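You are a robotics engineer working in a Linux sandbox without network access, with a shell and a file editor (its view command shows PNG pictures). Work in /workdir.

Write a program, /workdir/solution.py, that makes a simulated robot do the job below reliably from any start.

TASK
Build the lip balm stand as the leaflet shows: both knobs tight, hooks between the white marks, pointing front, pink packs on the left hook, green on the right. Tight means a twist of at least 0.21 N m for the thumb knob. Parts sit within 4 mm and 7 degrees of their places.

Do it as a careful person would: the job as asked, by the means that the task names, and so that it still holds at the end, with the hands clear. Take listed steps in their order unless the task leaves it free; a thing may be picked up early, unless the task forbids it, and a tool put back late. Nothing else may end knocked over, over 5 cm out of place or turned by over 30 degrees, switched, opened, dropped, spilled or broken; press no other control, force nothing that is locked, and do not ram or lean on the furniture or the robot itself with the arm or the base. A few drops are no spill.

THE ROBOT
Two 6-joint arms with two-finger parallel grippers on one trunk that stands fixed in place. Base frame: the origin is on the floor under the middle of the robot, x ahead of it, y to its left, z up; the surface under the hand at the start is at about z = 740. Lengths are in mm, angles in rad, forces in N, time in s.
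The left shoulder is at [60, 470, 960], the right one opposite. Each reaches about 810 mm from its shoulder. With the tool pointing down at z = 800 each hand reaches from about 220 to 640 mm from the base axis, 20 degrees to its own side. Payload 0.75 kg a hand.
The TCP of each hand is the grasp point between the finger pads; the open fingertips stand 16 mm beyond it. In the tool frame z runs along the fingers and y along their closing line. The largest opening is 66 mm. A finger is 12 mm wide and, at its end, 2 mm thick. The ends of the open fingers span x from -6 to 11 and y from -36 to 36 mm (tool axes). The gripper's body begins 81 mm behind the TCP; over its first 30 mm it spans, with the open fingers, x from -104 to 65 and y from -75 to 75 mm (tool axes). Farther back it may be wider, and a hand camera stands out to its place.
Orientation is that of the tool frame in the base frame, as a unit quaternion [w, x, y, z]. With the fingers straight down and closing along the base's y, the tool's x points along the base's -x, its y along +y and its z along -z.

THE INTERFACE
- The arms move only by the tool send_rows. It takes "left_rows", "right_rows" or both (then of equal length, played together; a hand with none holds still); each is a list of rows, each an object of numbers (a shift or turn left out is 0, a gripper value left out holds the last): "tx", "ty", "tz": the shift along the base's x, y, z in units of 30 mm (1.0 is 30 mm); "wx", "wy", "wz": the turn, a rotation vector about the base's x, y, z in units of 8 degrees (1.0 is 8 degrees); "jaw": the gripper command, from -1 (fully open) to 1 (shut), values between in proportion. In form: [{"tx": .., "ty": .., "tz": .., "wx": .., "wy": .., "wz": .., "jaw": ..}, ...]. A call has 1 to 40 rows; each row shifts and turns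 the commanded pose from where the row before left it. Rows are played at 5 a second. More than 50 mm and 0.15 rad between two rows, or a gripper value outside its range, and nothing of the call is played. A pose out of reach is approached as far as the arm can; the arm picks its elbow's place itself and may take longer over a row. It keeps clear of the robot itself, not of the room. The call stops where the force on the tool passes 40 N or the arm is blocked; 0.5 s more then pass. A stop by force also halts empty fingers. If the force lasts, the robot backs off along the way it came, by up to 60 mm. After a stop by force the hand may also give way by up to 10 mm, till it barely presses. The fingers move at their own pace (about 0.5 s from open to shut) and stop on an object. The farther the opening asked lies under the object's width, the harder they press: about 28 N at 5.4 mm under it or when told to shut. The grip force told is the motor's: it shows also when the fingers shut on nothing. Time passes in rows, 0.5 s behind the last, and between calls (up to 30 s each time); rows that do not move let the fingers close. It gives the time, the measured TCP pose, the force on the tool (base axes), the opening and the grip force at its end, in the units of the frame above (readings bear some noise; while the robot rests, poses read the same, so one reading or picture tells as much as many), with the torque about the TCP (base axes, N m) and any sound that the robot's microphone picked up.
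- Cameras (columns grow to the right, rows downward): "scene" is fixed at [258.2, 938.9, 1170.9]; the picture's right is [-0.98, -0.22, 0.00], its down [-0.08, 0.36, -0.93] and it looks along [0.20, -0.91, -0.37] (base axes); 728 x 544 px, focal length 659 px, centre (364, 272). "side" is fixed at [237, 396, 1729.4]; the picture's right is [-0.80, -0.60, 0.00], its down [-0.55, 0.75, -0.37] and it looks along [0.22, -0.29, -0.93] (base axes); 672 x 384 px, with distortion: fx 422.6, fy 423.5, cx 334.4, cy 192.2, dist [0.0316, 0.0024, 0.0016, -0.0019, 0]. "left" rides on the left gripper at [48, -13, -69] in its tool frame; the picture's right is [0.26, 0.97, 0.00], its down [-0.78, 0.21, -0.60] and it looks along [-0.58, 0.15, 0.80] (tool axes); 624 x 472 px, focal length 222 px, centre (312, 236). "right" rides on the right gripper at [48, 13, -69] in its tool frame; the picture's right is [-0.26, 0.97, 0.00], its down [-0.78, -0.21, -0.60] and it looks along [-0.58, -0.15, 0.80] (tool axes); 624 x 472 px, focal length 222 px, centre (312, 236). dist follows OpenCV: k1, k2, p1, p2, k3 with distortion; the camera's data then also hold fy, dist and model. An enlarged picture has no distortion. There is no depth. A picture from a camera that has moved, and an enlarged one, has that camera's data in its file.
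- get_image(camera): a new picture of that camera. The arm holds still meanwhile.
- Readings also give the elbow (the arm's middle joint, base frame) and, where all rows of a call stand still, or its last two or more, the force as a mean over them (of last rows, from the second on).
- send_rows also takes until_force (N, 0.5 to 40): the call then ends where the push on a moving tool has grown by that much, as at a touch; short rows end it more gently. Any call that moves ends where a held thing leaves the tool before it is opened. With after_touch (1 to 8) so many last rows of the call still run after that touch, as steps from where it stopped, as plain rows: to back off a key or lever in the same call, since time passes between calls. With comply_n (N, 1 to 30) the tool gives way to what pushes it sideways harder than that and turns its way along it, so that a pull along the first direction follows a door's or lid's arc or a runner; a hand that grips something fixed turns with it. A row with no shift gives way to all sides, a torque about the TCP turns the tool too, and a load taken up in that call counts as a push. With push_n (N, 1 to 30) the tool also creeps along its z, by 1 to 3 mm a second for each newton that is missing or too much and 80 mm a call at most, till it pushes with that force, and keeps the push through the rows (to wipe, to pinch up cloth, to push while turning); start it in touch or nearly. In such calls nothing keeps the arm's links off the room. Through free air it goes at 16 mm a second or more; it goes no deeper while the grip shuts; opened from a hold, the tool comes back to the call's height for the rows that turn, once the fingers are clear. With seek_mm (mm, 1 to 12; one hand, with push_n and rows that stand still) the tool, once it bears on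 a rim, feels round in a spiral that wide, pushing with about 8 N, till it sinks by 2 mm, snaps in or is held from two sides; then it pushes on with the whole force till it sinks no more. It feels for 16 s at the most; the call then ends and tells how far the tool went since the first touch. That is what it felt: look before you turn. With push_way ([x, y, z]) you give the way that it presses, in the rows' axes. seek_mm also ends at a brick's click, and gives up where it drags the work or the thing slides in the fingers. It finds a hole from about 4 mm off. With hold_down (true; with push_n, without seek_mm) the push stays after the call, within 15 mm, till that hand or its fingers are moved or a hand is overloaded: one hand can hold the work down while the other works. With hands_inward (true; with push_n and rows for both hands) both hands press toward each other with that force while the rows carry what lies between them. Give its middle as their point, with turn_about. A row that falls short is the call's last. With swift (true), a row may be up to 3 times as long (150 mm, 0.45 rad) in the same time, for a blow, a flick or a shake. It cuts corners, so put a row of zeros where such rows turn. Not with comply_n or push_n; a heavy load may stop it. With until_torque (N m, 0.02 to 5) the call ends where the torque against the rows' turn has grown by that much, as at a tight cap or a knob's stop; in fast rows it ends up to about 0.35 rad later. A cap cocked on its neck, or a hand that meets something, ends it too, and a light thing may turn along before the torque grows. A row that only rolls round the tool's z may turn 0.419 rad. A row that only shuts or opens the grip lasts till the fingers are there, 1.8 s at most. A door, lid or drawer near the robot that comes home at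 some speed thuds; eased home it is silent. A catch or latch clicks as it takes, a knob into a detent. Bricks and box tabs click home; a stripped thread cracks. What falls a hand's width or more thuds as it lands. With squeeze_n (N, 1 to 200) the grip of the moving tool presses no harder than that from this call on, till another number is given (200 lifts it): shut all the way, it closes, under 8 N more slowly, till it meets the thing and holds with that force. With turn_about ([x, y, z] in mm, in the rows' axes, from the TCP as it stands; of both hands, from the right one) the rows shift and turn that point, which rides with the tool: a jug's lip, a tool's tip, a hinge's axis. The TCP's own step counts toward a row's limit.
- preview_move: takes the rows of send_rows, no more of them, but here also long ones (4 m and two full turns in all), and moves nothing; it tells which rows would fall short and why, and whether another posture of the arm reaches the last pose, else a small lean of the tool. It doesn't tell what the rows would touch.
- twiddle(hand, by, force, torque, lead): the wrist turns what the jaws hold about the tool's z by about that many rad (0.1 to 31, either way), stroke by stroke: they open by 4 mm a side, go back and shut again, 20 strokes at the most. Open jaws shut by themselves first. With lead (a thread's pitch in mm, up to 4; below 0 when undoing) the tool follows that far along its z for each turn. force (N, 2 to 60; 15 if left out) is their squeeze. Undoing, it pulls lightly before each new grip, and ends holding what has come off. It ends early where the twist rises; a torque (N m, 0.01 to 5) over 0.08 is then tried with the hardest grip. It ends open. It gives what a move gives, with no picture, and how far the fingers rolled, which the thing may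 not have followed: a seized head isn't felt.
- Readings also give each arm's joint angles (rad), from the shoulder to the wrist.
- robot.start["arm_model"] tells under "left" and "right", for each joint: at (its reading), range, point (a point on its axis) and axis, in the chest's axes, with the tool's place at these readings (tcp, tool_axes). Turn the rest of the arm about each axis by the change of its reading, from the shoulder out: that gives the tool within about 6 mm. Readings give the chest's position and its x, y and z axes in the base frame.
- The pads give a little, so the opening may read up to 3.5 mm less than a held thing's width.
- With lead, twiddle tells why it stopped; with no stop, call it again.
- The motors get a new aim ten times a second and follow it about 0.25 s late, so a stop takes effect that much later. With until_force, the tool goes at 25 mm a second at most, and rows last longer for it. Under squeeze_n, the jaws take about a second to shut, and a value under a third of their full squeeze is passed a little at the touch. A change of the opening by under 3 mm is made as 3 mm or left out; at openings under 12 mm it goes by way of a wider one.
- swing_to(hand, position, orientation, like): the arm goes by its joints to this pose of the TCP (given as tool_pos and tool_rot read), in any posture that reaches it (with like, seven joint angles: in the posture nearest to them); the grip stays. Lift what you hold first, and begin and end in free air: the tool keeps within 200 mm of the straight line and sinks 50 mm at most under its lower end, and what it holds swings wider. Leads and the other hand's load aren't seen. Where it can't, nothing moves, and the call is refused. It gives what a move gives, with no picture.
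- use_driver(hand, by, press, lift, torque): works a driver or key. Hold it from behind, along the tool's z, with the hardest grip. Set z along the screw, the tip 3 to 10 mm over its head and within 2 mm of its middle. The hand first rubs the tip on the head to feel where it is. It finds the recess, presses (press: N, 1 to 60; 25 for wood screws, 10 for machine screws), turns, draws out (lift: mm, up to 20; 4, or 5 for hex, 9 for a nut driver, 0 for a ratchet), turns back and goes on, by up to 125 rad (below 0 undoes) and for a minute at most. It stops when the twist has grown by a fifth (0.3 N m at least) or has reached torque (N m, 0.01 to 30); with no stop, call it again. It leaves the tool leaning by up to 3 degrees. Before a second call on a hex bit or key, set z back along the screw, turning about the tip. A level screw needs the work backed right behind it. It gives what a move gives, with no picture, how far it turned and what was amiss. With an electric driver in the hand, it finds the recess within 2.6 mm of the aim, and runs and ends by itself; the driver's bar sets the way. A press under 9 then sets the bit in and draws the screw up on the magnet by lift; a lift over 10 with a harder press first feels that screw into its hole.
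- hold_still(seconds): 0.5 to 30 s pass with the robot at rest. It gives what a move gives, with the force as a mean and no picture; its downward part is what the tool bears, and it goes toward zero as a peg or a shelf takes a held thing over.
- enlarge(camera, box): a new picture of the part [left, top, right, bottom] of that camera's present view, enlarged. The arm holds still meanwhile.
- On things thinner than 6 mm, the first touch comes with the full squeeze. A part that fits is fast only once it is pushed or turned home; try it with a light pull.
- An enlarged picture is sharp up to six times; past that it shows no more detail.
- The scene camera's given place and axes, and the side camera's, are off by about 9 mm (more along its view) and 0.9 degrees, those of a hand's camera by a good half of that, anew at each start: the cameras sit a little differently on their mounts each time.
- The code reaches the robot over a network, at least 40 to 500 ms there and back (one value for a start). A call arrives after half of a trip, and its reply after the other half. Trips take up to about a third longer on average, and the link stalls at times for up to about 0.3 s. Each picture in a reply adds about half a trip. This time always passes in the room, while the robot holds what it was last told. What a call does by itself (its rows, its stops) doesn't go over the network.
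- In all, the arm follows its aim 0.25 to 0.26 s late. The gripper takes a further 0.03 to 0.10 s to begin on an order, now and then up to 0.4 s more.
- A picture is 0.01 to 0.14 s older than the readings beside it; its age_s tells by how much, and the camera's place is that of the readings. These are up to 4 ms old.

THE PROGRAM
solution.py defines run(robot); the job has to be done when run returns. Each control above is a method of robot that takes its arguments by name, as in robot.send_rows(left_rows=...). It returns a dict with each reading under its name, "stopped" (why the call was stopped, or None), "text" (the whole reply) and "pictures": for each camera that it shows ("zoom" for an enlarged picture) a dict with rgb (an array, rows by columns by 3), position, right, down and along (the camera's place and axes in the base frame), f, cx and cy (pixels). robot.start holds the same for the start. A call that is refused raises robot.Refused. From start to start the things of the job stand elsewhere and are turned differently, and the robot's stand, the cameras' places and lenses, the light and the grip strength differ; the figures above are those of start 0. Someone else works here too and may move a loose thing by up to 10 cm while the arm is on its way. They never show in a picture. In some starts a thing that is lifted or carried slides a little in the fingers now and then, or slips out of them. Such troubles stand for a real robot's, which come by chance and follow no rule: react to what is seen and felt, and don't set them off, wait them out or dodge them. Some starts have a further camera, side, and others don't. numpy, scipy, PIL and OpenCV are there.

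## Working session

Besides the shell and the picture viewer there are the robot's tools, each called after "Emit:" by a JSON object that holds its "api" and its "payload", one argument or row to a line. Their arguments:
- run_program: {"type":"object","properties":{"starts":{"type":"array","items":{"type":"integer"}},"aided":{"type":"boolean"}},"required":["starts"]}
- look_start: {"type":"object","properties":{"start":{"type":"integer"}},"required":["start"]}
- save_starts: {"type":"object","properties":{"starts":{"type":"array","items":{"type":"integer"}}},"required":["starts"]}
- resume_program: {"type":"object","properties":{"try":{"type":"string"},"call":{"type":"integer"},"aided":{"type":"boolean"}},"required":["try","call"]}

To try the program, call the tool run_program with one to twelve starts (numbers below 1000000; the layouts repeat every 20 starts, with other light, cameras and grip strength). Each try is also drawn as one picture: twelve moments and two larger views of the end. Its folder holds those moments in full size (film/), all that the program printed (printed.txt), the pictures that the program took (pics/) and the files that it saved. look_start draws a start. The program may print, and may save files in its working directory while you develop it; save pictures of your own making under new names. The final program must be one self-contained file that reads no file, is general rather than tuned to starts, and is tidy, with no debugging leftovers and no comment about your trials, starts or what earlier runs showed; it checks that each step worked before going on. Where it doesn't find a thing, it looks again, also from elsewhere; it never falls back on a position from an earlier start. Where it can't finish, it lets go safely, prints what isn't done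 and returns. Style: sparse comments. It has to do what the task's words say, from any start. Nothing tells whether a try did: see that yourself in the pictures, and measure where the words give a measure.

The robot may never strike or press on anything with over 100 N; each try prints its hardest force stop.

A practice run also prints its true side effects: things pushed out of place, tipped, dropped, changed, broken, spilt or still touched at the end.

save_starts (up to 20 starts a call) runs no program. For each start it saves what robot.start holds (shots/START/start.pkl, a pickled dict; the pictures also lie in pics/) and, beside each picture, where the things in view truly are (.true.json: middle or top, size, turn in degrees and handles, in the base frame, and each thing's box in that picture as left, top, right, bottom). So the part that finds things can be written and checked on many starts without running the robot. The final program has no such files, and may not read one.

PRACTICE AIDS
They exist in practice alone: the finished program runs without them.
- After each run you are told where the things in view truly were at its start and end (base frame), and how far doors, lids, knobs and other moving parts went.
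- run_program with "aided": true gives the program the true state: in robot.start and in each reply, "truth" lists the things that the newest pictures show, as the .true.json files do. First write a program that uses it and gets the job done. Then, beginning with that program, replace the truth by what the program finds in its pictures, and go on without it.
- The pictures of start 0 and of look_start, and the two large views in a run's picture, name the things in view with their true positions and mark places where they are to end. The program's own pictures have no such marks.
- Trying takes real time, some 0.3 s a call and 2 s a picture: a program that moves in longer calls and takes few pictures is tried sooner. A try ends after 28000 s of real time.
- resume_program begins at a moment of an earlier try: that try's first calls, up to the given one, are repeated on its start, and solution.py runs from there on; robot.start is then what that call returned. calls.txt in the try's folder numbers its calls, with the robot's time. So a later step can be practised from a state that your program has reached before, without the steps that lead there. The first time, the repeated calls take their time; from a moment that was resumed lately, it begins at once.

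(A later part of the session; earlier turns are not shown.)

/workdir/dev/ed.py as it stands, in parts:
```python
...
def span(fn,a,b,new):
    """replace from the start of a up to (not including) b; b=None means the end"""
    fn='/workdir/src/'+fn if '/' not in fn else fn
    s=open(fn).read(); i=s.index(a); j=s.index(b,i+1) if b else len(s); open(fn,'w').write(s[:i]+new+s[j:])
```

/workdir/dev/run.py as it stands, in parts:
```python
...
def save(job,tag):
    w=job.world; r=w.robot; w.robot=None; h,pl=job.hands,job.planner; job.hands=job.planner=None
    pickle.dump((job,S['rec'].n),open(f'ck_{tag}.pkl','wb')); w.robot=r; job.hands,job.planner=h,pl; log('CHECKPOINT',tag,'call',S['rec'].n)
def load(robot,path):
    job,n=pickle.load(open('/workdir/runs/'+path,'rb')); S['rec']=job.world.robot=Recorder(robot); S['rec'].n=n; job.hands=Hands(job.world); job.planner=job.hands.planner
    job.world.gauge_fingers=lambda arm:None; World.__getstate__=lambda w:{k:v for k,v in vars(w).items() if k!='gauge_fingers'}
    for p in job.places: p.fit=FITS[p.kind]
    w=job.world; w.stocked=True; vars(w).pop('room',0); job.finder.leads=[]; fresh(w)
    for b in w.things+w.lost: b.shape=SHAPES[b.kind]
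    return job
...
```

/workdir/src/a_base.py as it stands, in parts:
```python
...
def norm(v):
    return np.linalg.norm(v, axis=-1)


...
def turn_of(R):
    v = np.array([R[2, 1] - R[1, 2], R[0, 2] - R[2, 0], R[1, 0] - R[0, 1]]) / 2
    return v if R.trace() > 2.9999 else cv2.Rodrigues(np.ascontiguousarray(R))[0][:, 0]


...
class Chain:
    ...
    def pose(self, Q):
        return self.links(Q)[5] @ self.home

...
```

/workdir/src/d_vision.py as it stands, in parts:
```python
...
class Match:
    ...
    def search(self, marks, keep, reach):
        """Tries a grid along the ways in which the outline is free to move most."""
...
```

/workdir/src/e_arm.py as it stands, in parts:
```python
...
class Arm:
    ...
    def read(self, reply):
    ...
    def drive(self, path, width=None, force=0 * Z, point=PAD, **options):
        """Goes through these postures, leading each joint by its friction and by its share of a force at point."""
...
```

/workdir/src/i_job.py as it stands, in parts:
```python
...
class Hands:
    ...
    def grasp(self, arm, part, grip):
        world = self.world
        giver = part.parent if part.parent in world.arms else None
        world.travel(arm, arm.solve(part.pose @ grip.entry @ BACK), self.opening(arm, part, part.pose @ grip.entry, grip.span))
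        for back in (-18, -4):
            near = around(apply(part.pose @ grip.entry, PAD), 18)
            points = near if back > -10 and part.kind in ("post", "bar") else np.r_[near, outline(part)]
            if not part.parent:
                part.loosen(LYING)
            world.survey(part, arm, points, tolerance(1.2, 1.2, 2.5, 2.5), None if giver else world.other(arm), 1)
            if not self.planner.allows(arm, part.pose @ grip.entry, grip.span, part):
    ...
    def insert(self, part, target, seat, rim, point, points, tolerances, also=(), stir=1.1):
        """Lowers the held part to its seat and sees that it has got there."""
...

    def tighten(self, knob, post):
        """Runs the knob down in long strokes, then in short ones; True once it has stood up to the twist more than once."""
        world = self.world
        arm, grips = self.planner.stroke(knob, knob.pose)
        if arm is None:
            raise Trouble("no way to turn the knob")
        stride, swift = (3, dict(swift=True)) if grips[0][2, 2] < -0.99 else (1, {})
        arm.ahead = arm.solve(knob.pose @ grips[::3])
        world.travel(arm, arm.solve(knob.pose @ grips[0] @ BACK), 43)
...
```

```bash
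cd /workdir && cat src/e_arm.py | sed -n 95,310p
```

```text
        body[body[:, 0] > 30, 1] = 14 * self.side
        return body if width is None else np.r_[self.finger_balls(width), body]

    def limbs(self, Q):
        """Shoulder, elbow and wrist."""
        base, offsets = self.errors()
        links = self.chain.links(Q + offsets, 3)
        elbow, wrist = apply(base @ links[1], self.chain.elbow), apply(base @ links[2], self.chain.wrist)
        return self.chain.shoulder + 0 * elbow, elbow, wrist

    def limb_balls(self, Q):
        shoulder, elbow, wrist = (p[..., None, :] for p in self.limbs(Q))
        t = np.linspace(0.16, 1, 7)[:, None]
        limb = np.concatenate([wrist + t * (elbow - wrist), elbow + t * (shoulder - elbow)], -2)
        return np.concatenate([limb, np.full(limb.shape[:-1] + (1,), LIMB_RADIUS)], -1)

    def balls(self, Q, width):
        """Balls that fill the arm, the hand and its load."""
        hand = np.r_[self.hand_balls(width), self.world.load_balls(self)]
        return np.concatenate([moved_balls(self.pose_at(Q), hand), self.limb_balls(Q)], -2)

    def finger_solids(self):
        return [solid for s, name in ((-1, "fingera"), (1, "fingerb"))
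                for solid in carried(SHAPES[name].solids, shift(0, s * self.width / 2, 0))]

    def solids(self, x):
        """What of this arm may hide things from a camera."""
        out, joints = carried(self.shape.solids + self.finger_solids(), self.pose_at(self.q, x)), self.limbs(self.q)
        for a, b in zip(joints, joints[1:]):
            planes = np.c_[np.r_[np.eye(3), -np.eye(3)], [-32, -32, -norm(b - a) - 25, -32, -32, -25]]
            out += carried([planes], facing(b - a, np.cross(Z, b - a), a))
        return out

    def sag(self, q):
        """How far the command has to lie beyond the joints for them to bear the arm's weight."""
        links = np.array(self.chain.links(q))
        axes = (links[:, :3, :3] @ self.chain.axes[:, :, None])[..., 0]
        points = (links[:, :3, :3] @ self.chain.points[:, :, None])[..., 0] + links[:, :3, 3]
        masses = [(5.4, points[2], 2), (5.4, points[4], 3), (9.1, apply(links[5] @ self.chain.home, [-9, 0, -110]), 6)]
        return SAG * sum(weight * (np.cross(p - points, -Z) * axes).sum(1) * (np.arange(6) < joints) / 1000
                         for weight, p, joints in masses)

    def send(self, aims, width=None, **options):
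        rows = []
        for aim in aims:
            for step in between(self.aim, aim, 49, 0.44 if options.get("swift") else 0.148):
                d = gap(self.aim, step) / np.repeat([30, 8 * DEG], 3)
                rows.append(dict(zip(("tx", "ty", "tz", "wx", "wy", "wz"), map(float, d))))
                self.aim = step
        if width is not None:
            rows = [dict(row, jaw=float(1 - np.clip(width, 0, 66) / 33)) for row in rows]
        for k in range(0, len(rows), 40):
            reply = self.world.call("send_rows", **{self.hand + "_rows": rows[k:k + 40]}, **options)
            stopped = reply["stopped"] or "out of reach" in reply["text"]
            if stopped:
                self.resume()
            if self.load and ("left the tool" in (reply["stopped"] or "") or self.width < 0.45 * self.hold.width - 0.5):
                part, self.load = self.load, None
                part.place(None, part.pose, np.zeros(6))
                raise Missing(part, "has slipped out")
            if stopped:
                return False
        return True

    def by_slip(self):
        """How the joints' targets change with a shift of the commanded pose and a turn in its own axes."""
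        M, J = self.chain.jacobian(self.q)
        return np.linalg.solve(J, block_diag(np.eye(3), M[:3, :3]))

    def resume(self, doubt=0.012):
        """The robot doesn't tell its commanded pose; at the start and after a stop it is reckoned from the joints."""
        self.aim, self.sense, self.learnt = self.chain.pose(self.q + self.sag(self.q)), np.zeros(6), self.q
        A = np.linalg.inv(self.by_slip())
        self.servo.reset(self.slip, A @ np.diag((0.6 * BAND + doubt) ** 2) @ A.T)
        self.servo.reset(self.bias, np.diag(DRIFT ** 2))

    def learn(self):
        """Corrects that reckoning, and the leads, from where the joints have come to rest in free air."""
        servo, moved = self.servo, self.q - self.learnt
        servo.fade(self.bias, np.exp(-np.abs(moved).max() / 0.3), DRIFT)
        servo.P[self.bias, self.bias] += np.diag((0.4 * DRIFT) ** 2)
        A = np.c_[-self.by_slip(), np.eye(6), np.diag(self.sense)]
        noise = np.diag(WANDER ** 2 + (0.5 * BAND) ** 2 * (self.sense == 0))
        miss, spread = self.chain.solve(self.aim) - self.lead(self.q), A @ servo.P @ A.T + noise
        gain = servo.P @ A.T @ np.linalg.inv(spread + noise * max(0, miss @ np.linalg.solve(spread, miss) / 8 - 1))
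        servo.x, servo.P = servo.x + gain @ miss, servo.P - gain @ A @ servo.P
        slip, self.learnt = servo.x[self.slip].copy(), self.q
        self.aim, servo.x[self.slip] = nudge(self.aim, np.r_[slip[:3], self.aim[:3, :3] @ slip[3:]]), 0

    def lead(self, q):
        return q + self.sag(q) + self.servo.x[self.bias] + (BAND + self.servo.x[self.band]) * self.sense

    def drive(self, path, width=None, force=0 * Z, point=PAD, **options):
        """Goes through these postures, leading each joint by its friction and by its share of a force at point."""
        aims, last = [], self.q
        for q, F in zip(path, np.broadcast_to(force, (len(path), 3))):
            moving = np.abs(q - last) > 0.001
            self.sense, last = np.where(moving, np.sign(q - last), self.sense), np.where(moving, q, last)
            M, J = self.chain.jacobian(q)
            wrench = np.r_[F, np.cross(M[:3, :3] @ point, F)]
            aims.append(self.chain.pose(self.lead(q) + GIVE * (J.T @ wrench) / 1000))
        return self.send(aims, width, **options)

    def line(self, M, step=8.0, **options):
        path = self.solve(np.array(between(self.pose, M, step, step / 200)))
        if not self.chain.follows(np.r_[[self.q], path]):
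            raise Trouble("the straight way is out of reach")
        self.world.make_room(self, path)
        return self.drive(path, **options)

    def settle(self, M, point=PAD, tolerance=1.0, rounds=3):
        """Brings the hand to M in free air, judged at this point of the tool's frame."""
        if norm(gap(self.pose, M) * np.repeat([1, 100], 3)) > 7:
            self.line(M, 6)
        for _ in range(rounds):
            miss, q = gap(self.pose @ shift(point), M @ shift(point)), self.solve(M)
            if norm(miss[:3]) < tolerance and norm(miss[3:]) < tolerance / 70:
                break
            self.learnt = self.q
            self.drive([q, q])
            self.learn()

    def grip(self, width, **options):
        self.send([self.aim] * 3, width, **options)

    def spaced(self, corners, step):
        """Postures along straight joint moves through corners, at most step mm of the hand's way apart."""
        out = [corners[0]]
        for a, b in zip(corners, corners[1:]):
            M = self.chain.pose(np.linspace(a, b, 9))
            way = max(max(norm(d[:3]), 300 * norm(d[3:])) for d in map(gap, M, M[1:]))
            out += list(np.linspace(a, b, int(8 * way / step) + 2)[1:])
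        return np.array(out)

    def paced(self, corners, clearance):
        """One posture for each row: slow at the corners and near things, fast in the open."""
        path = []
        for ends in zip(corners, corners[1:]):
            Q = self.spaced(ends, 5)
            k, last = 0, len(Q) - 1
            speed = np.clip(0.15 * clearance(Q) + 1, 1.5, 6 if self.load else 8.5)
            speed[[0, -1]] = 1.5
            away = np.abs(np.arange(len(Q)) - np.arange(len(Q))[:, None])
            speed = np.sqrt(speed ** 2 + 4 * away).min(1)
            while k < last:
                k = min(last, k + speed[int(k)])
                path.append(Q[0] + (Q[-1] - Q[0]) * k / last)
        return path


def moved_balls(M, balls):
    centres = apply(M, balls[:, :3])
    return np.concatenate([centres, np.broadcast_to(balls[:, 3:], centres.shape[:-1] + (1,))], -1)


def ball_gap(a, b):
    """The least distance between two sets of balls, for each set in a."""
    pa, pb = a[..., :3].astype(np.float32), np.swapaxes(b[..., :3], -1, -2).astype(np.float32)
    square = (pa * pa).sum(-1)[..., None] + (pb * pb).sum(-2)[..., None, :] - 2 * pa @ pb
    return ((np.sqrt(np.maximum(square, 0)) - b[..., None, :, 3].astype(np.float32)).min(-1) - a[..., 3]).min(-1)


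def block_gap(balls, blocks):
    """The least distance from the table and the blocks, for each set of balls; 60 stands for more."""
    flat = balls.reshape(-1, 4).astype(np.float32)
    least = np.minimum(flat[:, 2] - TABLE, 60 + flat[:, 3])
    points, low, high = np.ascontiguousarray(flat[:, :3].T), flat[:, :3].min(0) - 100, flat[:, :3].max(0) + 100
    for pose, half in blocks:
        extent = np.abs(pose[:3, :3]) @ half
        if (pose[:3, 3] + extent > low).all() and (pose[:3, 3] - extent < high).all():
            back = inverse(pose)[:3].astype(np.float32)
            d = np.abs(back[:, :3] @ points + back[:, 3:]) - half[:, None].astype(np.float32)
            inside = np.minimum(d.max(0), 0)
            np.maximum(d, 0, out=d)
            least = np.minimum(least, np.sqrt((d * d).sum(0)) + inside)
    return (least - flat[:, 3]).reshape(balls.shape[:-1]).min(-1)


def route(arm, start, goal, clearance, margin=22.0):
    """A way in joint space that keeps the margin, or as much of it as its ends have; None if there is none."""
    ends, rng = np.array([start, goal]), np.random.default_rng(0)
    have, poses = clearance(ends) - 1.5, arm.pose_at(ends)
    probes = np.array([[0, 0, 0], [0, 120, -90], [-120, 0, -90.0]])

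    def free(Q):
        away = norm(apply(arm.pose_at(Q), probes)[:, None] - apply(poses, probes)).max(-1)
        return clearance(Q) >= np.minimum(margin, (have + 0.15 * np.maximum(away - 10, 0)).min(1))

    if free(arm.spaced(ends, 14)).all():
        return ends
    near = [shift(0, 0, up) @ M @ shift(0, 0, -back) for M in poses for up in (0, 40, 100, 180) for back in (0, 40, 100)]
    mixed = start + rng.uniform(-0.1, 1.1, (260, 6)) * (goal - start) + rng.normal(0, 0.25, (260, 6)) - [0, 0.15, 0, 0, 0, 0]
    nodes = np.r_[arm.solve(np.array(near)), mixed]
    nodes = nodes[arm.chain.slack(nodes) > 0]
    nodes = np.r_[ends, nodes[free(nodes)]] if len(nodes) else ends
    cost = norm((nodes[:, None] - nodes) * [500, 500, 350, 170, 200, 150])
    queue, before, checks = [(0.0, 0.0, 0, 0)], {}, 0
    while queue and 1 not in before and checks < 900:
        _, spent, node, parent = heapq.heappop(queue)
        if node in before:
            continue
        checks += 1
        if node == parent or free(arm.spaced(nodes[[parent, node]], 14)).all():
            before[node] = parent
            for other in set(range(len(nodes))) - set(before):
                total = spent + cost[node, other] + 30
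                heapq.heappush(queue, (total + 1.5 * cost[other, 1] - 1e4 * (other == 1), total, other, node))
    if 1 not in before:
        return None
    chain = [1]
    while chain[-1]:
        chain.append(before[chain[-1]])
    return nodes[chain[::-1]]
```

```bash
cd /workdir && cat > tmp/kn.py <<'E'
import sys,glob,re
for d in sorted(glob.glob(f'/workdir/runs/{sys.argv[1]}*')):
    out=[]
    for l in open(d+'/log.txt'):
        s=l.split('] ',1)[1] if '] ' in l else ''
        if s.startswith('stroke'): m=re.match(r"stroke \('(\w)\w+', (\d+), array\(\[.*, *(-?[\d.]+) *\]",s); out.append(f'\n   {m[1]}{m[2]} z{m[3]}:' if m else '\n   None')
        elif s.startswith(' left '): out.append(s.split()[1])
        elif s.startswith('   twist'): 
            t=s.split()[1][1:]
            if out[-1].startswith('<'): out[-1]='<'+max(out[-1][1:-1],t)+'>'
            else: out.append('<'+t+'>')
        elif 'held thing left' in s and out: out.append('LEFT')
        elif 'TROUBLE the knob' in s: out.append('TROUBLE')
    s=' '.join(out); s=re.sub(r': ((?:[123]\d\.\d )+)',lambda m:': '+m[1].split()[0]+'..',s)
    print(d.split('_')[-1],s)
E
python3 tmp/kn.py 037
```

```text
start20 
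   l44 z-1.: 33.9..7.4 1.6 0.9 0.5 -0.2 -0.7 <.47> -0.2 <.52> -0.0 
   l15 z-0.77: 38.4..9.8 3.0 3.0 2.1 0.9 0.7 <.39> -0.1 <.30> 0.2 <.31> -0.0
start21 
   l43 z-1.: 34.9..6.9 2.7 2.2 2.7 0.4 -1.2 -1.3 <.31> -1.8 <.49> -2.2 <.45> -2.2 
   l15 z-0.87: 34.1..5.9 4.1 2.2 1.1 0.5 -0.6 -1.5 -2.7 -3.3 -3.3 <.34> -3.5 <.43> -3.4 <.48> -3.7
start23 
   l44 z-1.: 32.5..9.5 4.2 2.2 1.4 1.4 1.5 1.0 0.3 -0.7 -1.5 -2.1 <.29> -2.1 <.43> -2.2 <.48> -2.2 
   l14 z-0.77: 36.6..6.0 2.7 2.7 1.7 0.3 -0.5 <.27> -3.1 <.28> -0.8 TROUBLE 
   r14 z-0.77: 0.1 <.34> -0.2 <.32> -0.6 <.41> -0.5
start25 
   l17 z-0.87: 36.5..6.8 5.3 3.2 2.1 0.6 -0.4 -0.7 <.28> -0.5 <.41> -0.2 <.38> -0.2 
   l11 z-0.64: 35.2..6.1 5.3 4.2 2.9 <0.30> 1.5 <0.27> 1.6 <0.26> 1.1 <0.27> 0.1 <0.25> -0.8 <0.32> -1.4 -2.1 -2.4 <.30> -2.2 <.29> -2.3
start27 
   l18 z-0.98: 35.3..9.0 3.9 0.9 0.8 -1.0 -0.7 -1.3 <.36> -2.3 <.48> -2.1 <.47> -3.1 
   l13 z-0.77: 35.8..6.4 4.7 3.1 2.9 2.0 1.3 0.3 -0.7 -1.6 <.31> -2.0 <.43> -2.0 <.45> -1.8
start28 
   l44 z-1.: 35.1..5.8 1.8 1.3 0.9 0.4 -0.5 -1.0 -1.5 <.44> -1.7 <.45> -1.5 
   l15 z-0.77: 34.1..8.5 4.7 1.9 -0.3 -0.4 -1.0 -2.4 -2.6 <.30> -2.1 -2.7 <.35> -1.9
start29 
   l44 z-1.: 37.1..8.1 2.4 0.5 -0.0 -0.3 <.33> -0.6 <.47> -0.6 <.53> -0.6 
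   l18 z-0.87: 35.5..8.1 6.9 3.6 3.3 0.8 0.6 -0.2 -0.6 -1.2 <.43> -1.7 <.38> -2.0 <.42> -1.6
start33 
   l44 z-1.: 36.6..8.4 0.7 -0.4 -1.5 -1.7 <.45> -1.5 <.46> -2.2 
   l16 z-0.77: 40.4 36.5 33.2 27.6 24.2 21.2 16.6 11.5 8.7 4.6 2.8 <.38> 3.9 LEFT -0.6 TROUBLE 
   l16 z-0.87: 10.5..LEFT LEFT -0.7 <.60> -1.2 <.47> -0.5
start34 
   l44 z-1.: 35.3..6.7 2.2 1.3 0.2 0.9 -1.1 -2.0 <.43> -0.5 <.43> -2.1 
   l12 z-0.77: 35.1..9.5 5.0 3.3 2.2 0.5 <0.25> -0.4 -0.8 -0.7 -1.7 <.30> -1.2 <.28> -2.1 <.31> -1.9
start38 
   l18 z-0.98: 34.8..8.6 4.0 2.4 1.3 -0.8 0.5 -0.9 <.31> -1.7 <.43> -1.9 <.43> -2.0 
   l10 z-0.77: 35.7..<.27> 20.2 <.29> 15.9 <.28> 12.0 5.4 3.5 3.2 2.6 0.7 0.1 -0.6 -1.4 -2.2 <.39> -2.4 <.36> -2.5 <.50> -1.8
start39 
   l44 z-1.: 35.0..5.9 2.5 1.7 1.3 0.1 -1.5 -1.9 -2.6 <.49> -2.5 <.50> -3.1 
   l17 z-0.77: 35.3..<.35> 23.2 <.31> 18.7 14.5 10.3 5.9 3.5 2.4 1.0 0.7 -0.6 0.1 -1.7 <.37> -2.1 <.45> -2.4 <.44> -3.3
start42 
   l23 z-0.98: 37.5..6.8 3.9 2.2 1.3 -0.5 -1.2 -1.5 <.49> -2.1 <.52> -2.2 
   l17 z-0.77: 35.7..5.6 3.7 2.7 1.8 1.2 -0.4 -0.1 -1.3 <.30> -1.9 <.34> -1.8
```

```bash
cd /workdir; sed -n 60,94p src/e_arm.py; sed -n 1,14p src/e_arm.py
```

```text
        M, J = self.chain.jacobian(q)
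        fine = J[:3].T @ np.linalg.solve(J[:3] @ J[:3].T + 4e4 * np.eye(3), reply[self.hand + "_tool_pos"] - M[:3, 3])
        last, self.q, self.width = self.q, q + fine, reply[self.hand + "_width"]
        self.twist = -np.array(reply[self.hand + "_torque"]) @ M[:3, 2]
        self.belief.fade(self.play, np.exp(-np.abs(self.q - last).max() / 0.6), PLAY)

    def errors(self, x=None):
        x = self.belief.x if x is None else x
        return nudge(self.base.local, x[self.base.part]) @ inverse(self.base.local), x[self.offsets] + x[self.play]

    def state(self, x):
        base, offsets = self.errors(x)
        M, by_joint = self.chain.jacobian(self.q + offsets)
        J = np.zeros((6, len(x)))
        J[:, self.base.part] = lever(M[:3, 3] - self.chain.shoulder)
        J[:, self.offsets] = J[:, self.play] = by_joint
        return base @ M, J

    def pose_at(self, Q, x=None):
        base, offsets = self.errors(x)
        return base @ self.chain.pose(Q + offsets)

    @property
    def pose(self):
        return self.pose_at(self.q)

    def solve(self, M):
        base, offsets = self.errors()
        return self.chain.solve(inverse(base) @ M) - offsets

    def finger_balls(self, width):
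        return np.concatenate([FINGER_BALLS * [1, s, 1, 1] + [0, s * width / 2, 0, 0] for s in (-1, 1)])

    def hand_balls(self, width):
        body = HAND_BALLS.copy()
import heapq
from d_vision import *

# ---------------------------------------------------------------- the arms

# Balls (x, y, z, radius) that fill a finger, with y from its tip's inner edge, and the rest of the hand.
FINGER_BALLS = np.array([[x, (16 - z) * 0.094 + r, z, r] for z, r, xs in [
    (15, 1.1, (-0.5, 3.6, 7.8)), (11, 1.8, (-1.3, 3.3, 7.9)), (5.5, 2.8, (-2.2, 3, 8)), (-2, 4.1, (-3.5, 2.3, 8.2)),
    (-12, 5.9, (-5, 1.6, 8.4)), (-24, 8, (-7, 8.6)), (-38, 11, (-9, 14)), (-52, 12.5, (-13, 2, 17)), (-68, 13, (-9, 10))]
    for x in xs])
HAND_BALLS = np.array(
    [[x, y, -90, 14] for x in (-10, 10) for y in np.linspace(-63, 63, 7)]
    + [[x, y, z, 6] for x in (-17, 17) for y in (-71, 71) for z in (-83, -97)]
    + [[x, y, -97, 12] for x in (-22, 23) for y in (-30, 0, 30)]
```

```bash
cd /workdir && cat > tmp/kn2.py <<'E'
"""true knob turn per creep stroke vs twist readings"""
import sys,glob,re,pickle; sys.path.insert(0,'/workdir/dev')
from tools import *
for d in sorted(glob.glob(f'/workdir/runs/{sys.argv[1]}*')):
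    talk={}; 
    for blk in open(d+'/talk.txt').read().split('## ')[1:]:
        talk[int(blk.split()[0])]=blk
    pic=None; out=[]; last=None; lastcall=0; hand='left'; which=None
    for l in open(d+'/log.txt'):
        m=re.match(r'\[(\d+) ',l)
        if not m: continue
        call=int(m[1]); s=l.split('] ',1)[1]
        m=re.match(r'\s+pic(\d+) ',s)
        if m: pic=int(m[1])
        if s.startswith('stroke'):
            m=re.match(r"stroke \('(\w+)', (\d+), array\(\[.*, *(-?[\d.]+) *\]",s); hand=m[1]; out.append(f'\n  {hand[0]} z{m[3]}:'); last=None
        if s.startswith(' left '):
            left=float(s.split()[1]); sn=pickle.load(open(f'{d}/dbg/{pic}.pkl','rb')); T=sn['truth']; c=sn['points'].mean(0)
            near=lambda n:min((t for t in T if t['name']==n),key=lambda t:norm(np.array(t['centre'][:2])-c[:2]),default=None)
            k,p=near('thumb knob'),near('cross bar')
            if k and p and left<7:
                y=k['yaw']-p['yaw']
                tw=[]
                for n in range(lastcall,call):
                    b=talk.get(n,'')
                    if f"'{hand}_rows': 1}}" in b:
                        tq=re.search(hand+r'_torque: (\[.*?\])',b); ro=re.search(hand+r'_tool_rot: (\[.*?\])',b)
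                        if tq: q=eval(ro[1]); tw.append(-np.array(eval(tq[1]))@Rotation.from_quat(q[1:]+q[:1]).as_matrix()[:,2])
                if last is not None: out.append(f"{(last-y+20)%360-20:.0f}/{np.max(tw)*100 if tw else 0:.0f}({left:.1f})")
                last=y
            lastcall=call
    print(d.split('_')[-1],' '.join(out))
E
OMP_NUM_THREADS=1 python3 tmp/kn2.py 037
```

```text
start20 
  l z-1.: 47/9(0.9) 45/7(0.5) 46/11(-0.2) 47/10(-0.7) 30/47(-0.2) 2/52(-0.0) 
  l z-0.77: 48/8(3.0) 47/2(2.1) 47/9(0.9) 48/4(0.7) 33/39(-0.1) 7/30(0.2) 2/30(-0.0)
start21 
  l z-1.: 270/2(2.7) 47/9(2.2) 45/10(2.7) 46/9(0.4) 47/9(-1.2) 46/9(-1.3) 45/31(-1.8) 7/49(-2.2) 2/45(-2.2) 
  l z-0.87: 109/-4(4.1) 108/-4(2.2) 48/0(1.1) 44/15(0.5) 45/0(-0.6) 46/5(-1.5) 47/11(-2.7) 44/6(-3.3) 45/10(-3.3) 20/34(-3.5) 5/43(-3.4) 4/48(-3.7)
start23 
  l z-1.: 113/-2(2.2) 46/8(1.4) 46/8(1.4) 47/9(1.5) 43/9(1.0) 46/10(0.3) 46/9(-0.7) 47/7(-1.5) 43/10(-2.1) 33/29(-2.1) 6/43(-2.2) 3/48(-2.2) 
  l z-0.77: 98/-3(2.7) 45/7(2.7) 41/20(1.7) 45/13(0.3) 50/17(-0.5) 54/27(-3.1) 35/28(-0.8) 
  r z-0.77: 19/34(-0.2) 6/32(-0.6) 7/41(-0.5)
start25 
  l z-0.87: 122/2(5.3) 124/1(3.2) 53/3(2.1) 46/6(0.6) 47/8(-0.4) 41/17(-0.7) 6/28(-0.5) 4/41(-0.2) 1/39(-0.2) 
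  l z-0.64: 78/-1(5.3) 78/-6(4.2) 79/-5(2.9) 45/10(1.5) 44/9(1.6) 45/12(1.1) 49/0(0.1) 45/7(-0.8) 44/1(-1.4) 42/10(-2.1) 8/23(-2.4) 1/30(-2.2) 1/29(-2.3)
start27 
  l z-0.98: 100/-2(0.9) 47/8(0.8) 46/8(-1.0) 46/8(-0.7) 46/14(-1.3) 47/36(-2.3) 4/48(-2.1) 1/47(-3.1) 
  l z-0.77: 92/16(4.7) 94/12(3.1) 54/13(2.9) 45/-6(2.0) 46/7(1.3) 46/10(0.3) 47/14(-0.7) 45/11(-1.6) 23/31(-2.0) 3/43(-2.0) 10/45(-1.8)
start28 
  l z-1.: 208/-5(1.8) 47/10(1.3) 46/9(0.9) 45/9(0.4) 42/10(-0.5) 46/12(-1.0) 46/13(-1.5) 34/44(-1.7) 0/45(-1.5) 
  l z-0.77: 107/5(1.9) 46/11(-0.3) 44/11(-0.4) 45/7(-1.0) 46/5(-2.4) 46/20(-2.6) 34/30(-2.1) 3/24(-2.7) 3/35(-1.9)
start29 
  l z-1.: 46/8(0.5) 45/11(-0.0) 47/13(-0.3) 42/34(-0.6) 6/47(-0.6) 0/54(-0.6) 
  l z-0.87: 132/9(3.6) 78/6(3.3) 62/7(0.8) 46/10(0.6) 46/6(-0.2) 47/4(-0.6) 41/20(-1.2) 20/43(-1.7) 1/38(-2.0) 0/42(-1.6)
start33 
  l z-1.: 46/7(-0.4) 44/9(-1.5) 47/8(-1.7) 44/45(-1.5) -1/46(-2.2) 
  l z-0.77: 107/-1(2.8) 25/38(3.9) 0/1(-0.6) 
  l z-0.87: 2/60(-1.2) 0/47(-0.5)
start34 
  l z-1.: 259/-2(2.2) 46/7(1.3) 46/8(0.2) 46/9(0.9) 46/10(-1.1) 46/7(-2.0) 28/43(-0.5) 0/43(-2.1) 
  l z-0.77: 85/-6(3.3) 62/5(2.2) 49/10(0.5) 45/3(-0.4) 44/5(-0.8) 47/2(-0.7) 46/6(-1.7) 16/30(-1.2) 1/28(-2.1) 4/31(-1.9)
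start38 
  l z-0.98: 108/3(2.4) 47/10(1.3) 46/12(-0.8) 46/10(0.5) 46/10(-0.9) 43/31(-1.7) 3/43(-1.9) 0/43(-2.0) 
  l z-0.77: 70/23(3.5) 71/13(3.2) 62/6(2.6) 47/14(0.7) 44/14(0.1) 47/16(-0.6) 48/20(-1.4) 46/21(-2.2) 28/39(-2.4) 1/36(-2.5) 5/50(-1.8)
start39 
  l z-1.: 216/3(2.5) 46/11(1.7) 46/9(1.3) 46/10(0.1) 46/11(-1.5) 46/10(-1.9) 45/12(-2.6) 24/49(-2.5) 0/50(-3.1) 
  l z-0.77: 122/21(3.5) 77/8(2.4) 38/12(1.0) 46/7(0.7) 45/7(-0.6) 44/11(0.1) 47/10(-1.7) 31/37(-2.1) 5/44(-2.4) 2/44(-3.3)
start42 
  l z-0.98: 168/-5(3.9) 100/-4(2.2) 45/11(1.3) 46/12(-0.5) 45/12(-1.2) 46/12(-1.5) 38/49(-2.1) 1/52(-2.2) 
  l z-0.77: 121/-7(3.7) 85/9(2.7) 45/19(1.8) 43/19(1.2) 46/18(-0.4) 45/1(-0.1) 45/23(-1.3) 44/30(-1.9) 21/34(-1.8)
```

```bash
cd /workdir && cat > tmp/kn3.py <<'E'
"""collect creep strokes: readings and true turn"""
import sys,glob,re,pickle; sys.path.insert(0,'/workdir/dev')
from tools import *
data=[]
def rd(b,hand):
    g=lambda k:np.array(eval(re.search(hand+'_'+k+r': (.*)',b)[1]))
    q=g('tool_rot'); return dict(R=Rotation.from_quat(np.r_[q[1:],q[0]]).as_matrix(),p=g('tool_pos'),F=g('ft_force'),T=g('torque'),w=g('width'),q=g('joint angles'),ff=g('finger_force'))
for run in sys.argv[1:]:
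  for d in sorted(glob.glob(f'/workdir/runs/{run}*')):
    talk={int(b.split()[0]):b for b in open(d+'/talk.txt').read().split('## ')[1:]}
    pic=None; last=None; lastcall=0; hand='left'; kn=0
    for l in open(d+'/log.txt'):
        m=re.match(r'\[(\d+) ',l)
        if not m: continue
        call=int(m[1]); s=l.split('] ',1)[1]
        m=re.match(r'\s+pic(\d+) ',s)
        if m: pic=int(m[1])
        if s.startswith('stroke'):
            m=re.match(r"stroke \('(\w+)', (\d+), array\(\[.*, *(-?[\d.]+) *\]",s); hand=m[1]; z=float(m[3]); last=None; kn+=1
        if s.startswith(' left '):
            left=float(s.split()[1]); sn=pickle.load(open(f'{d}/dbg/{pic}.pkl','rb')); T=sn['truth']; c=sn['points'].mean(0)
            near=lambda n:min((t for t in T if t['name']==n),key=lambda t:norm(np.array(t['centre'][:2])-c[:2]),default=None)
            k,p=near('thumb knob'),near('cross bar')
            if k and p:
                y=k['yaw']-p['yaw']; calls=[n for n in range(lastcall+1,call) if n in talk]
                g=[n for n in calls if 'squeeze_n' in talk[n].split('\n')[0]]
                if last is not None and len(g)==1 and f"'{hand}_rows': 1}}" in talk[g[0]+1].split('\n')[0]:
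                    n=g[0]+1
                    while f"'{hand}_rows': 1}}" in talk[n].split('\n')[0]: n+=1
                    data.append(dict(run=d.split('/')[-1],kn=kn,z=z,turn=(last-y+20)%360-20,left=left,r=[rd(talk[j],hand) for j in range(g[0]-1,n+2)],call=g[0]))
                last=y
            lastcall=call
pickle.dump(data,open('/workdir/tmp/kn3.pkl','wb')); print(len(data))
E
OMP_NUM_THREADS=1 python3 tmp/kn3.py 032 037; cat > tmp/kn4.py <<'E'
import sys,pickle; sys.path.insert(0,'/workdir/dev')
from tools import *
D=pickle.load(open('/workdir/tmp/kn3.pkl','rb'))
f=lambda v:' '.join(f'{x*100:3.0f}' for x in v)
for d in D:
    if (d['run'],d['kn']) in [('037_start42',2),('037_start25',2),('037_start39',1)]:
        r=d['r']; print(d['run'][-2:],f"{d['turn']:3.0f}|",f([-a['T']@a['R'][:,2] for a in r[1:-2:2]]),'| vert',f([a['T'][2] for a in r[0:1]+r[1:-2:2]+r[-2:]]),'| w',' '.join(f"{a['w']:.1f}" for a in r[1:-2:3]))
E
OMP_NUM_THREADS=1 python3 tmp/kn4.py
```

```text
Traceback (most recent call last):
  File "/workdir/tmp/kn3.py", line 30, in <module>
    data.append(dict(run=d.split('/')[-1],kn=kn,z=z,turn=(last-y+20)%360-20,left=left,r=[rd(talk[j],hand) for j in range(g[0]-1,n+2)],call=g[0]))
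                                                                                         ~~^^^^^^^^^^^^^^
  File "/workdir/tmp/kn3.py", line 7, in rd
    q=g('tool_rot'); return dict(R=Rotation.from_quat(np.r_[q[1:],q[0]]).as_matrix(),p=g('tool_pos'),F=g('ft_force'),T=g('torque'),w=g('width'),q=g('joint angles'),ff=g('finger_force'))
  File "/workdir/tmp/kn3.py", line 6, in <lambda>
    g=lambda k:np.array(eval(re.search(hand+'_'+k+r': (.*)',b)[1]))
                             ~~~~~~~~~~~~~~~~~~~~~~~~~~~~~~~~~^^^
TypeError: 'NoneType' object is not subscriptable
Traceback (most recent call last):
  File "/workdir/tmp/kn4.py", line 3, in <module>
    D=pickle.load(open('/workdir/tmp/kn3.pkl','rb'))
                  ~~~~^^^^^^^^^^^^^^^^^^^^^^^^^^^^^
FileNotFoundError: [Errno 2] No such file or directory: '/workdir/tmp/kn3.pkl'
```

```bash
cd /workdir && sed -i 's/for j in range(g\[0\]-1,n+2)\]/for j in [max(j for j in talk if j<g[0] and "_tool_rot" in talk[j]),*range(g[0],n+2)]]/' tmp/kn3.py && export OMP_NUM_THREADS=1 && python3 tmp/kn3.py 032 037 && python3 tmp/kn4.py
```

```text
360
25  45|   1  -1 -18 -25 -26 -17  10 | vert -14 -22  26  14   7  -3  -9 -23  -4 -22 | w 30.4 30.4 30.4 30.4 30.4
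25  44|  -2  -4 -19 -16 -26  -8   9 | vert -19  17  19  14  10  -1  -5  -5 -12 -20 | w 30.9 30.8 30.8 30.8 30.8
25  45|  -1   1 -18 -19 -16 -11  12 | vert  -8  -6  23  14   8   2  -7  -7 -17 -15 | w 31.1 31.1 31.1 31.1 31.1
25  49|  -3  -2 -21 -22 -24 -15  -1 | vert  16 -15  21  14   5  -3  -4 -14  13 -12 | w 30.6 30.6 30.6 30.4 30.4
25  45|   2  -4  -9 -25 -18 -11  -5 | vert -21 -14  15  18   2   2  -8 -15 -11 -14 | w 30.6 30.6 30.8 30.6 30.6
25  44|  -9  -6 -24 -27 -27 -17  -3 | vert   8  16  22  13   4  -3  -8 -22 -15 -13 | w 31.1 30.9 30.9 30.9 30.9
25  42|  -0  -8 -15  -9 -11   4  -7 | vert -15  18   6  16   8  16  15 -20  16 -12 | w 30.9 30.9 30.9 31.1 31.1
25   8|   5  23   2 -14   8  20   3 | vert  23 -19  59  30   4  27  32  14  -7 -18 | w 30.8 31.3 30.4 29.9 30.4
25   1|   2  18   4 -11   1  28  -0 | vert -18  14  60  33   7   6  34 -21  -4 -14 | w 30.4 31.1 30.6 29.8 30.3
25   1|  -3  20   3  -6  -4  20  -4 | vert -14 -19  59  39  11  11  29  -1  15 -19 | w 30.4 31.3 30.8 29.8 30.3
39  46|  -5   4   7   7   6  11   1 | vert  -1  -5   4   6   6   5  10   0   4  -4 | w 30.8 30.8 30.8 30.8 30.8
39  46|   5   8   3   5   1   8  -8 | vert  -4   5   8   3   5   1   8  -7   2   1 | w 29.9 29.9 29.9 29.9 29.9
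39  46|  -0   5   6  10   7   5  -2 | vert   2  -1   5   5  11   8   5  -2   2   1 | w 30.4 30.4 30.2 30.2 30.2
39  46|  -2   8   5   8   6   3  -6 | vert   1  -3   9   5   8   6   4  -5   2  -2 | w 30.8 30.8 30.8 30.8 30.8
39  46|   1   4   6   7   6   5  -4 | vert  -2   0   4   6   6   7   5  -3   0  -3 | w 30.4 30.4 30.4 30.4 30.4
39  45|   1   7   6   5   3  12  -5 | vert  -3   2   8   5   4   4  12  -4   3  -1 | w 30.1 30.1 30.0 30.0 30.0
39  24|  -1  14  32  11  49 | vert  -1  -2  15  32  10  50  -2  -2 | w 30.6 30.6 30.1 30.0
39   0|   0   9 | vert  -1   0   9   2  -7 | w 30.4
42  45|   3   2  14  11  15   0  -1 | vert -14 -15  33  33  32  27  19 -17  -9 -17 | w 30.4 30.4 30.4 30.4 30.4
42  43|  -6  15  13   9  13   1   3 | vert  -9  -2  35  33  31  30  19 -12 -10 -13 | w 30.4 30.4 30.4 30.4 30.4
42  46|  -4  18  18  10   0  -9   0 | vert -24  -6  33  36  31  18  19   7   7 -15 | w 30.8 30.8 30.8 30.8 30.8
42  45|  -7 -12   1  -9 -10 -10  -6 | vert  19  19  30  34  30  21  20  -9   3 -16 | w 30.8 30.8 30.8 30.8 30.8
42  45|   6  21  23  20  16   9  -5 | vert  22  28  34  36  34  34  24 -20 -12 -24 | w 30.4 30.4 30.4 30.4 30.4
42  44|   8  22  18  30  12   5  -1 | vert  -4  -6  42  43  49  42  39   7   4 -20 | w 30.4 30.4 30.4 30.4 30.4
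42  21|  -5  17  13  25  31  31  -3 | vert -15  18  66  66  80  87  67 -23  10 -23 | w 30.8 30.8 30.4 30.4 30.8
```

```bash
cd /workdir && cat > tmp/kn4.py <<'E'
import sys,pickle; sys.path.insert(0,'/workdir/dev')
from tools import *
D=pickle.load(open('/workdir/tmp/kn3.pkl','rb'))
rows=[]
for d in D:
    r=d['r'][1:-2]; s=r[1:-1]
    tw=[-a['T']@a['R'][:,2] for a in s]; v=[a['T'][2] for a in s]; w=[a['w'] for a in r[:-1]]
    ang=-np.degrees(turn_of(s[-1]['R']@r[0]['R'].T)[2])
    rows.append((d['z'],d['turn'],len(s),max(tw),max(v),np.ptp(w),ang,d['kn']+100*int(d['run'].split('start')[1])+1e4*(d['run'][2]=='7')))
A=np.array(rows); np.save('tmp/kn.npy',A)
for name,sel in (('vertical',A[:,0]<-.95),('tilted',A[:,0]>=-.95)):
    for lab,k in (('free',A[:,1]>A[:,6]-4),('part',(A[:,1]<=A[:,6]-4)&(A[:,1]>10)),('stall',A[:,1]<=10)):
        B=A[sel&k]; P=lambda c:np.percentile(B[:,c],[0,5,50,95,100]).round(2)
        print(name,lab,len(B),'tw',P(3),'vert',P(4),'dw',P(5))
B=A[(A[:,0]>=-.95)&(((A[:,1]>A[:,6]-4)&((A[:,4]>.45)|(A[:,5]>.3)))|((A[:,1]<=10)&((A[:,4]<.6)|(A[:,5]<.5))))]; print(B)
E
OMP_NUM_THREADS=1 python3 tmp/kn4.py
```

```text
vertical free 130 tw [0.06 0.07 0.1  0.48 0.55] vert [0.07 0.08 0.11 0.49 0.65] dw [0.  0.  0.  0.3 0.4]
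vertical part 11 tw [0.15 0.18 0.35 0.47 0.49] vert [0.15 0.21 0.39 0.48 0.5 ] dw [0.   0.1  0.4  1.15 1.2 ]
vertical stall 32 tw [0.42 0.43 0.46 0.53 0.55] vert [0.41 0.42 0.49 0.56 0.65] dw [0.  0.  0.4 1.1 1.2]
tilted free 127 tw [-0.05  0.01  0.1   0.35  0.51] vert [0.13 0.17 0.24 0.58 0.74] dw [0.  0.  0.  0.4 0.5]
tilted part 35 tw [0.04 0.07 0.34 0.46 0.49] vert [0.25 0.28 0.49 0.83 0.94] dw [0.   0.07 0.7  1.4  1.6 ]
tilted stall 44 tw [0.23 0.27 0.4  0.51 0.6 ] vert [0.44 0.52 0.66 0.81 0.88] dw [0.   0.2  1.2  2.14 3.1 ]
[[   -0.87     0.       1.       0.43     0.63     0.4      3.35  2102.  ]
 [   -0.77    49.      11.       0.08     0.59     0.5     45.68  2202.  ]
 [   -0.77    45.      11.       0.23     0.48     0.2     45.14  2202.  ]
 [   -0.77     9.       4.       0.44     0.81     0.3     17.84  2602.  ]
 [   -0.77     7.      11.       0.27     0.56     1.2     44.72  2802.  ]
 [   -0.77     1.      11.       0.3      0.59     0.8     44.64  2802.  ]
 [   -0.87     0.       3.       0.45     0.64     0.2     12.12  3001.  ]
 [   -0.87     8.       3.       0.51     0.69     0.2     11.77  3201.  ]
 [   -0.87     0.       1.       0.5      0.74     0.2      2.92  3201.  ]
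 [   -0.87    43.      11.       0.36     0.55     0.4     45.94  3202.  ]
 [   -0.87     0.       1.       0.43     0.66     0.2      3.12  3202.  ]
 [   -0.77    48.      11.       0.11     0.27     0.4     45.2   3702.  ]
 [   -0.77    46.      11.       0.11     0.18     0.4     47.38  3802.  ]
 [   -0.77    47.      11.       0.15     0.18     0.4     46.75  3802.  ]
 [   -0.77    48.      11.       0.04     0.25     0.3     44.49 12002.  ]
 [   -0.77     7.      11.       0.3      0.59     1.1     44.62 12002.  ]
 [   -0.77     2.      11.       0.3      0.52     1.8     44.17 12002.  ]
 [   -0.87     6.      11.       0.28     0.44     0.9     44.94 12501.  ]
 [   -0.87     1.      11.       0.39     0.53     2.4     44.9  12501.  ]
 [   -0.64    42.      11.       0.1      0.24     0.4     45.67 12502.  ]
 [   -0.64     8.      11.       0.23     0.59     1.5     44.5  12502.  ]
 [   -0.64     1.      11.       0.29     0.59     1.5     44.66 12502.  ]
 [   -0.77    47.      11.       0.1      0.2      0.4     44.9  12702.  ]
 [   -0.77     3.      11.       0.43     0.59     1.2     44.49 12702.  ]
 [   -0.77    10.       3.       0.45     0.68     0.4     13.19 12702.  ]
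 [   -0.77     3.      11.       0.24     0.52     1.2     43.63 12802.  ]
 [   -0.87    47.      11.       0.03     0.24     0.4     47.94 12902.  ]
 [   -0.87     0.       1.       0.42     0.65     0.4      3.15 12902.  ]
 [   -0.87     0.       2.       0.47     0.69     0.3      7.18 13303.  ]
 [   -0.77     1.      11.       0.28     0.53     1.7     44.82 13402.  ]
 [   -0.77    44.      11.       0.14     0.18     0.4     47.12 13802.  ]
 [   -0.77    48.      11.       0.16     0.19     0.4     46.94 13802.  ]
 [   -0.77     1.      11.       0.36     0.52     1.6     46.57 13802.  ]
 [   -0.77     5.       3.       0.5      0.76     0.      12.79 13802.  ]
 [   -0.77    44.      11.       0.3      0.49     0.      46.19 14202.  ]]
```

```bash
cd /workdir && python3 - <<'E'
import sys; sys.path.insert(0,'dev')
from ed import *
span('src/i_job.py','    def tighten(self, knob, post):','        world = self.world\n        arm, grips = self.planner.stroke','''    def wrench(self, arm, path):
        """Turns in small steps; True if the knob stands firm: the twist is high, or the fingers ride over its corners."""
        twist, widths = 0, [arm.width]
        for q in np.linspace(path[0], path[-1], 12)[1:]:
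            if twist < FIRM:
                arm.drive([q])
                twist, widths = max(twist, arm.twist), widths + [arm.width]
        return twist >= FIRM or (twist > -0.25 * arm.pose[2, 2] and np.ptp(widths) > 0.7)

    def tighten(self, knob, post):
        """Runs the knob down in long strokes, then in short ones; True once it has stood firm twice."""
''')
E
grep -n "def tighten" -A8 src/i_job.py; cat dev/ed.py
```

```text
250:    def tighten(self, knob, post):
251-        """Runs the knob down in long strokes, then in short ones; True once it has stood firm twice."""
252-        world = self.world
253-        arm, grips = self.planner.stroke(knob, knob.pose)
254-        if arm is None:
255-            raise Trouble("no way to turn the knob")
256-        stride, swift = (3, dict(swift=True)) if grips[0][2, 2] < -0.99 else (1, {})
257-        arm.ahead = arm.solve(knob.pose @ grips[::3])
258-        world.travel(arm, arm.solve(knob.pose @ grips[0] @ BACK), 43)
def sub(fn,a,b,n=1):
    fn='/workdir/src/'+fn if '/' not in fn else fn
    s=open(fn).read(); assert a in s,(fn,a); open(fn,'w').write(s.replace(a,b) if n==0 else s.replace(a,b,n))
def span(fn,a,b,new):
    """replace from the start of a up to (not including) b; b=None means the end"""
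    fn='/workdir/src/'+fn if '/' not in fn else fn
    s=open(fn).read(); i=s.index(a); j=s.index(b,i+1) if b else len(s); open(fn,'w').write(s[:i]+new+s[j:])
```

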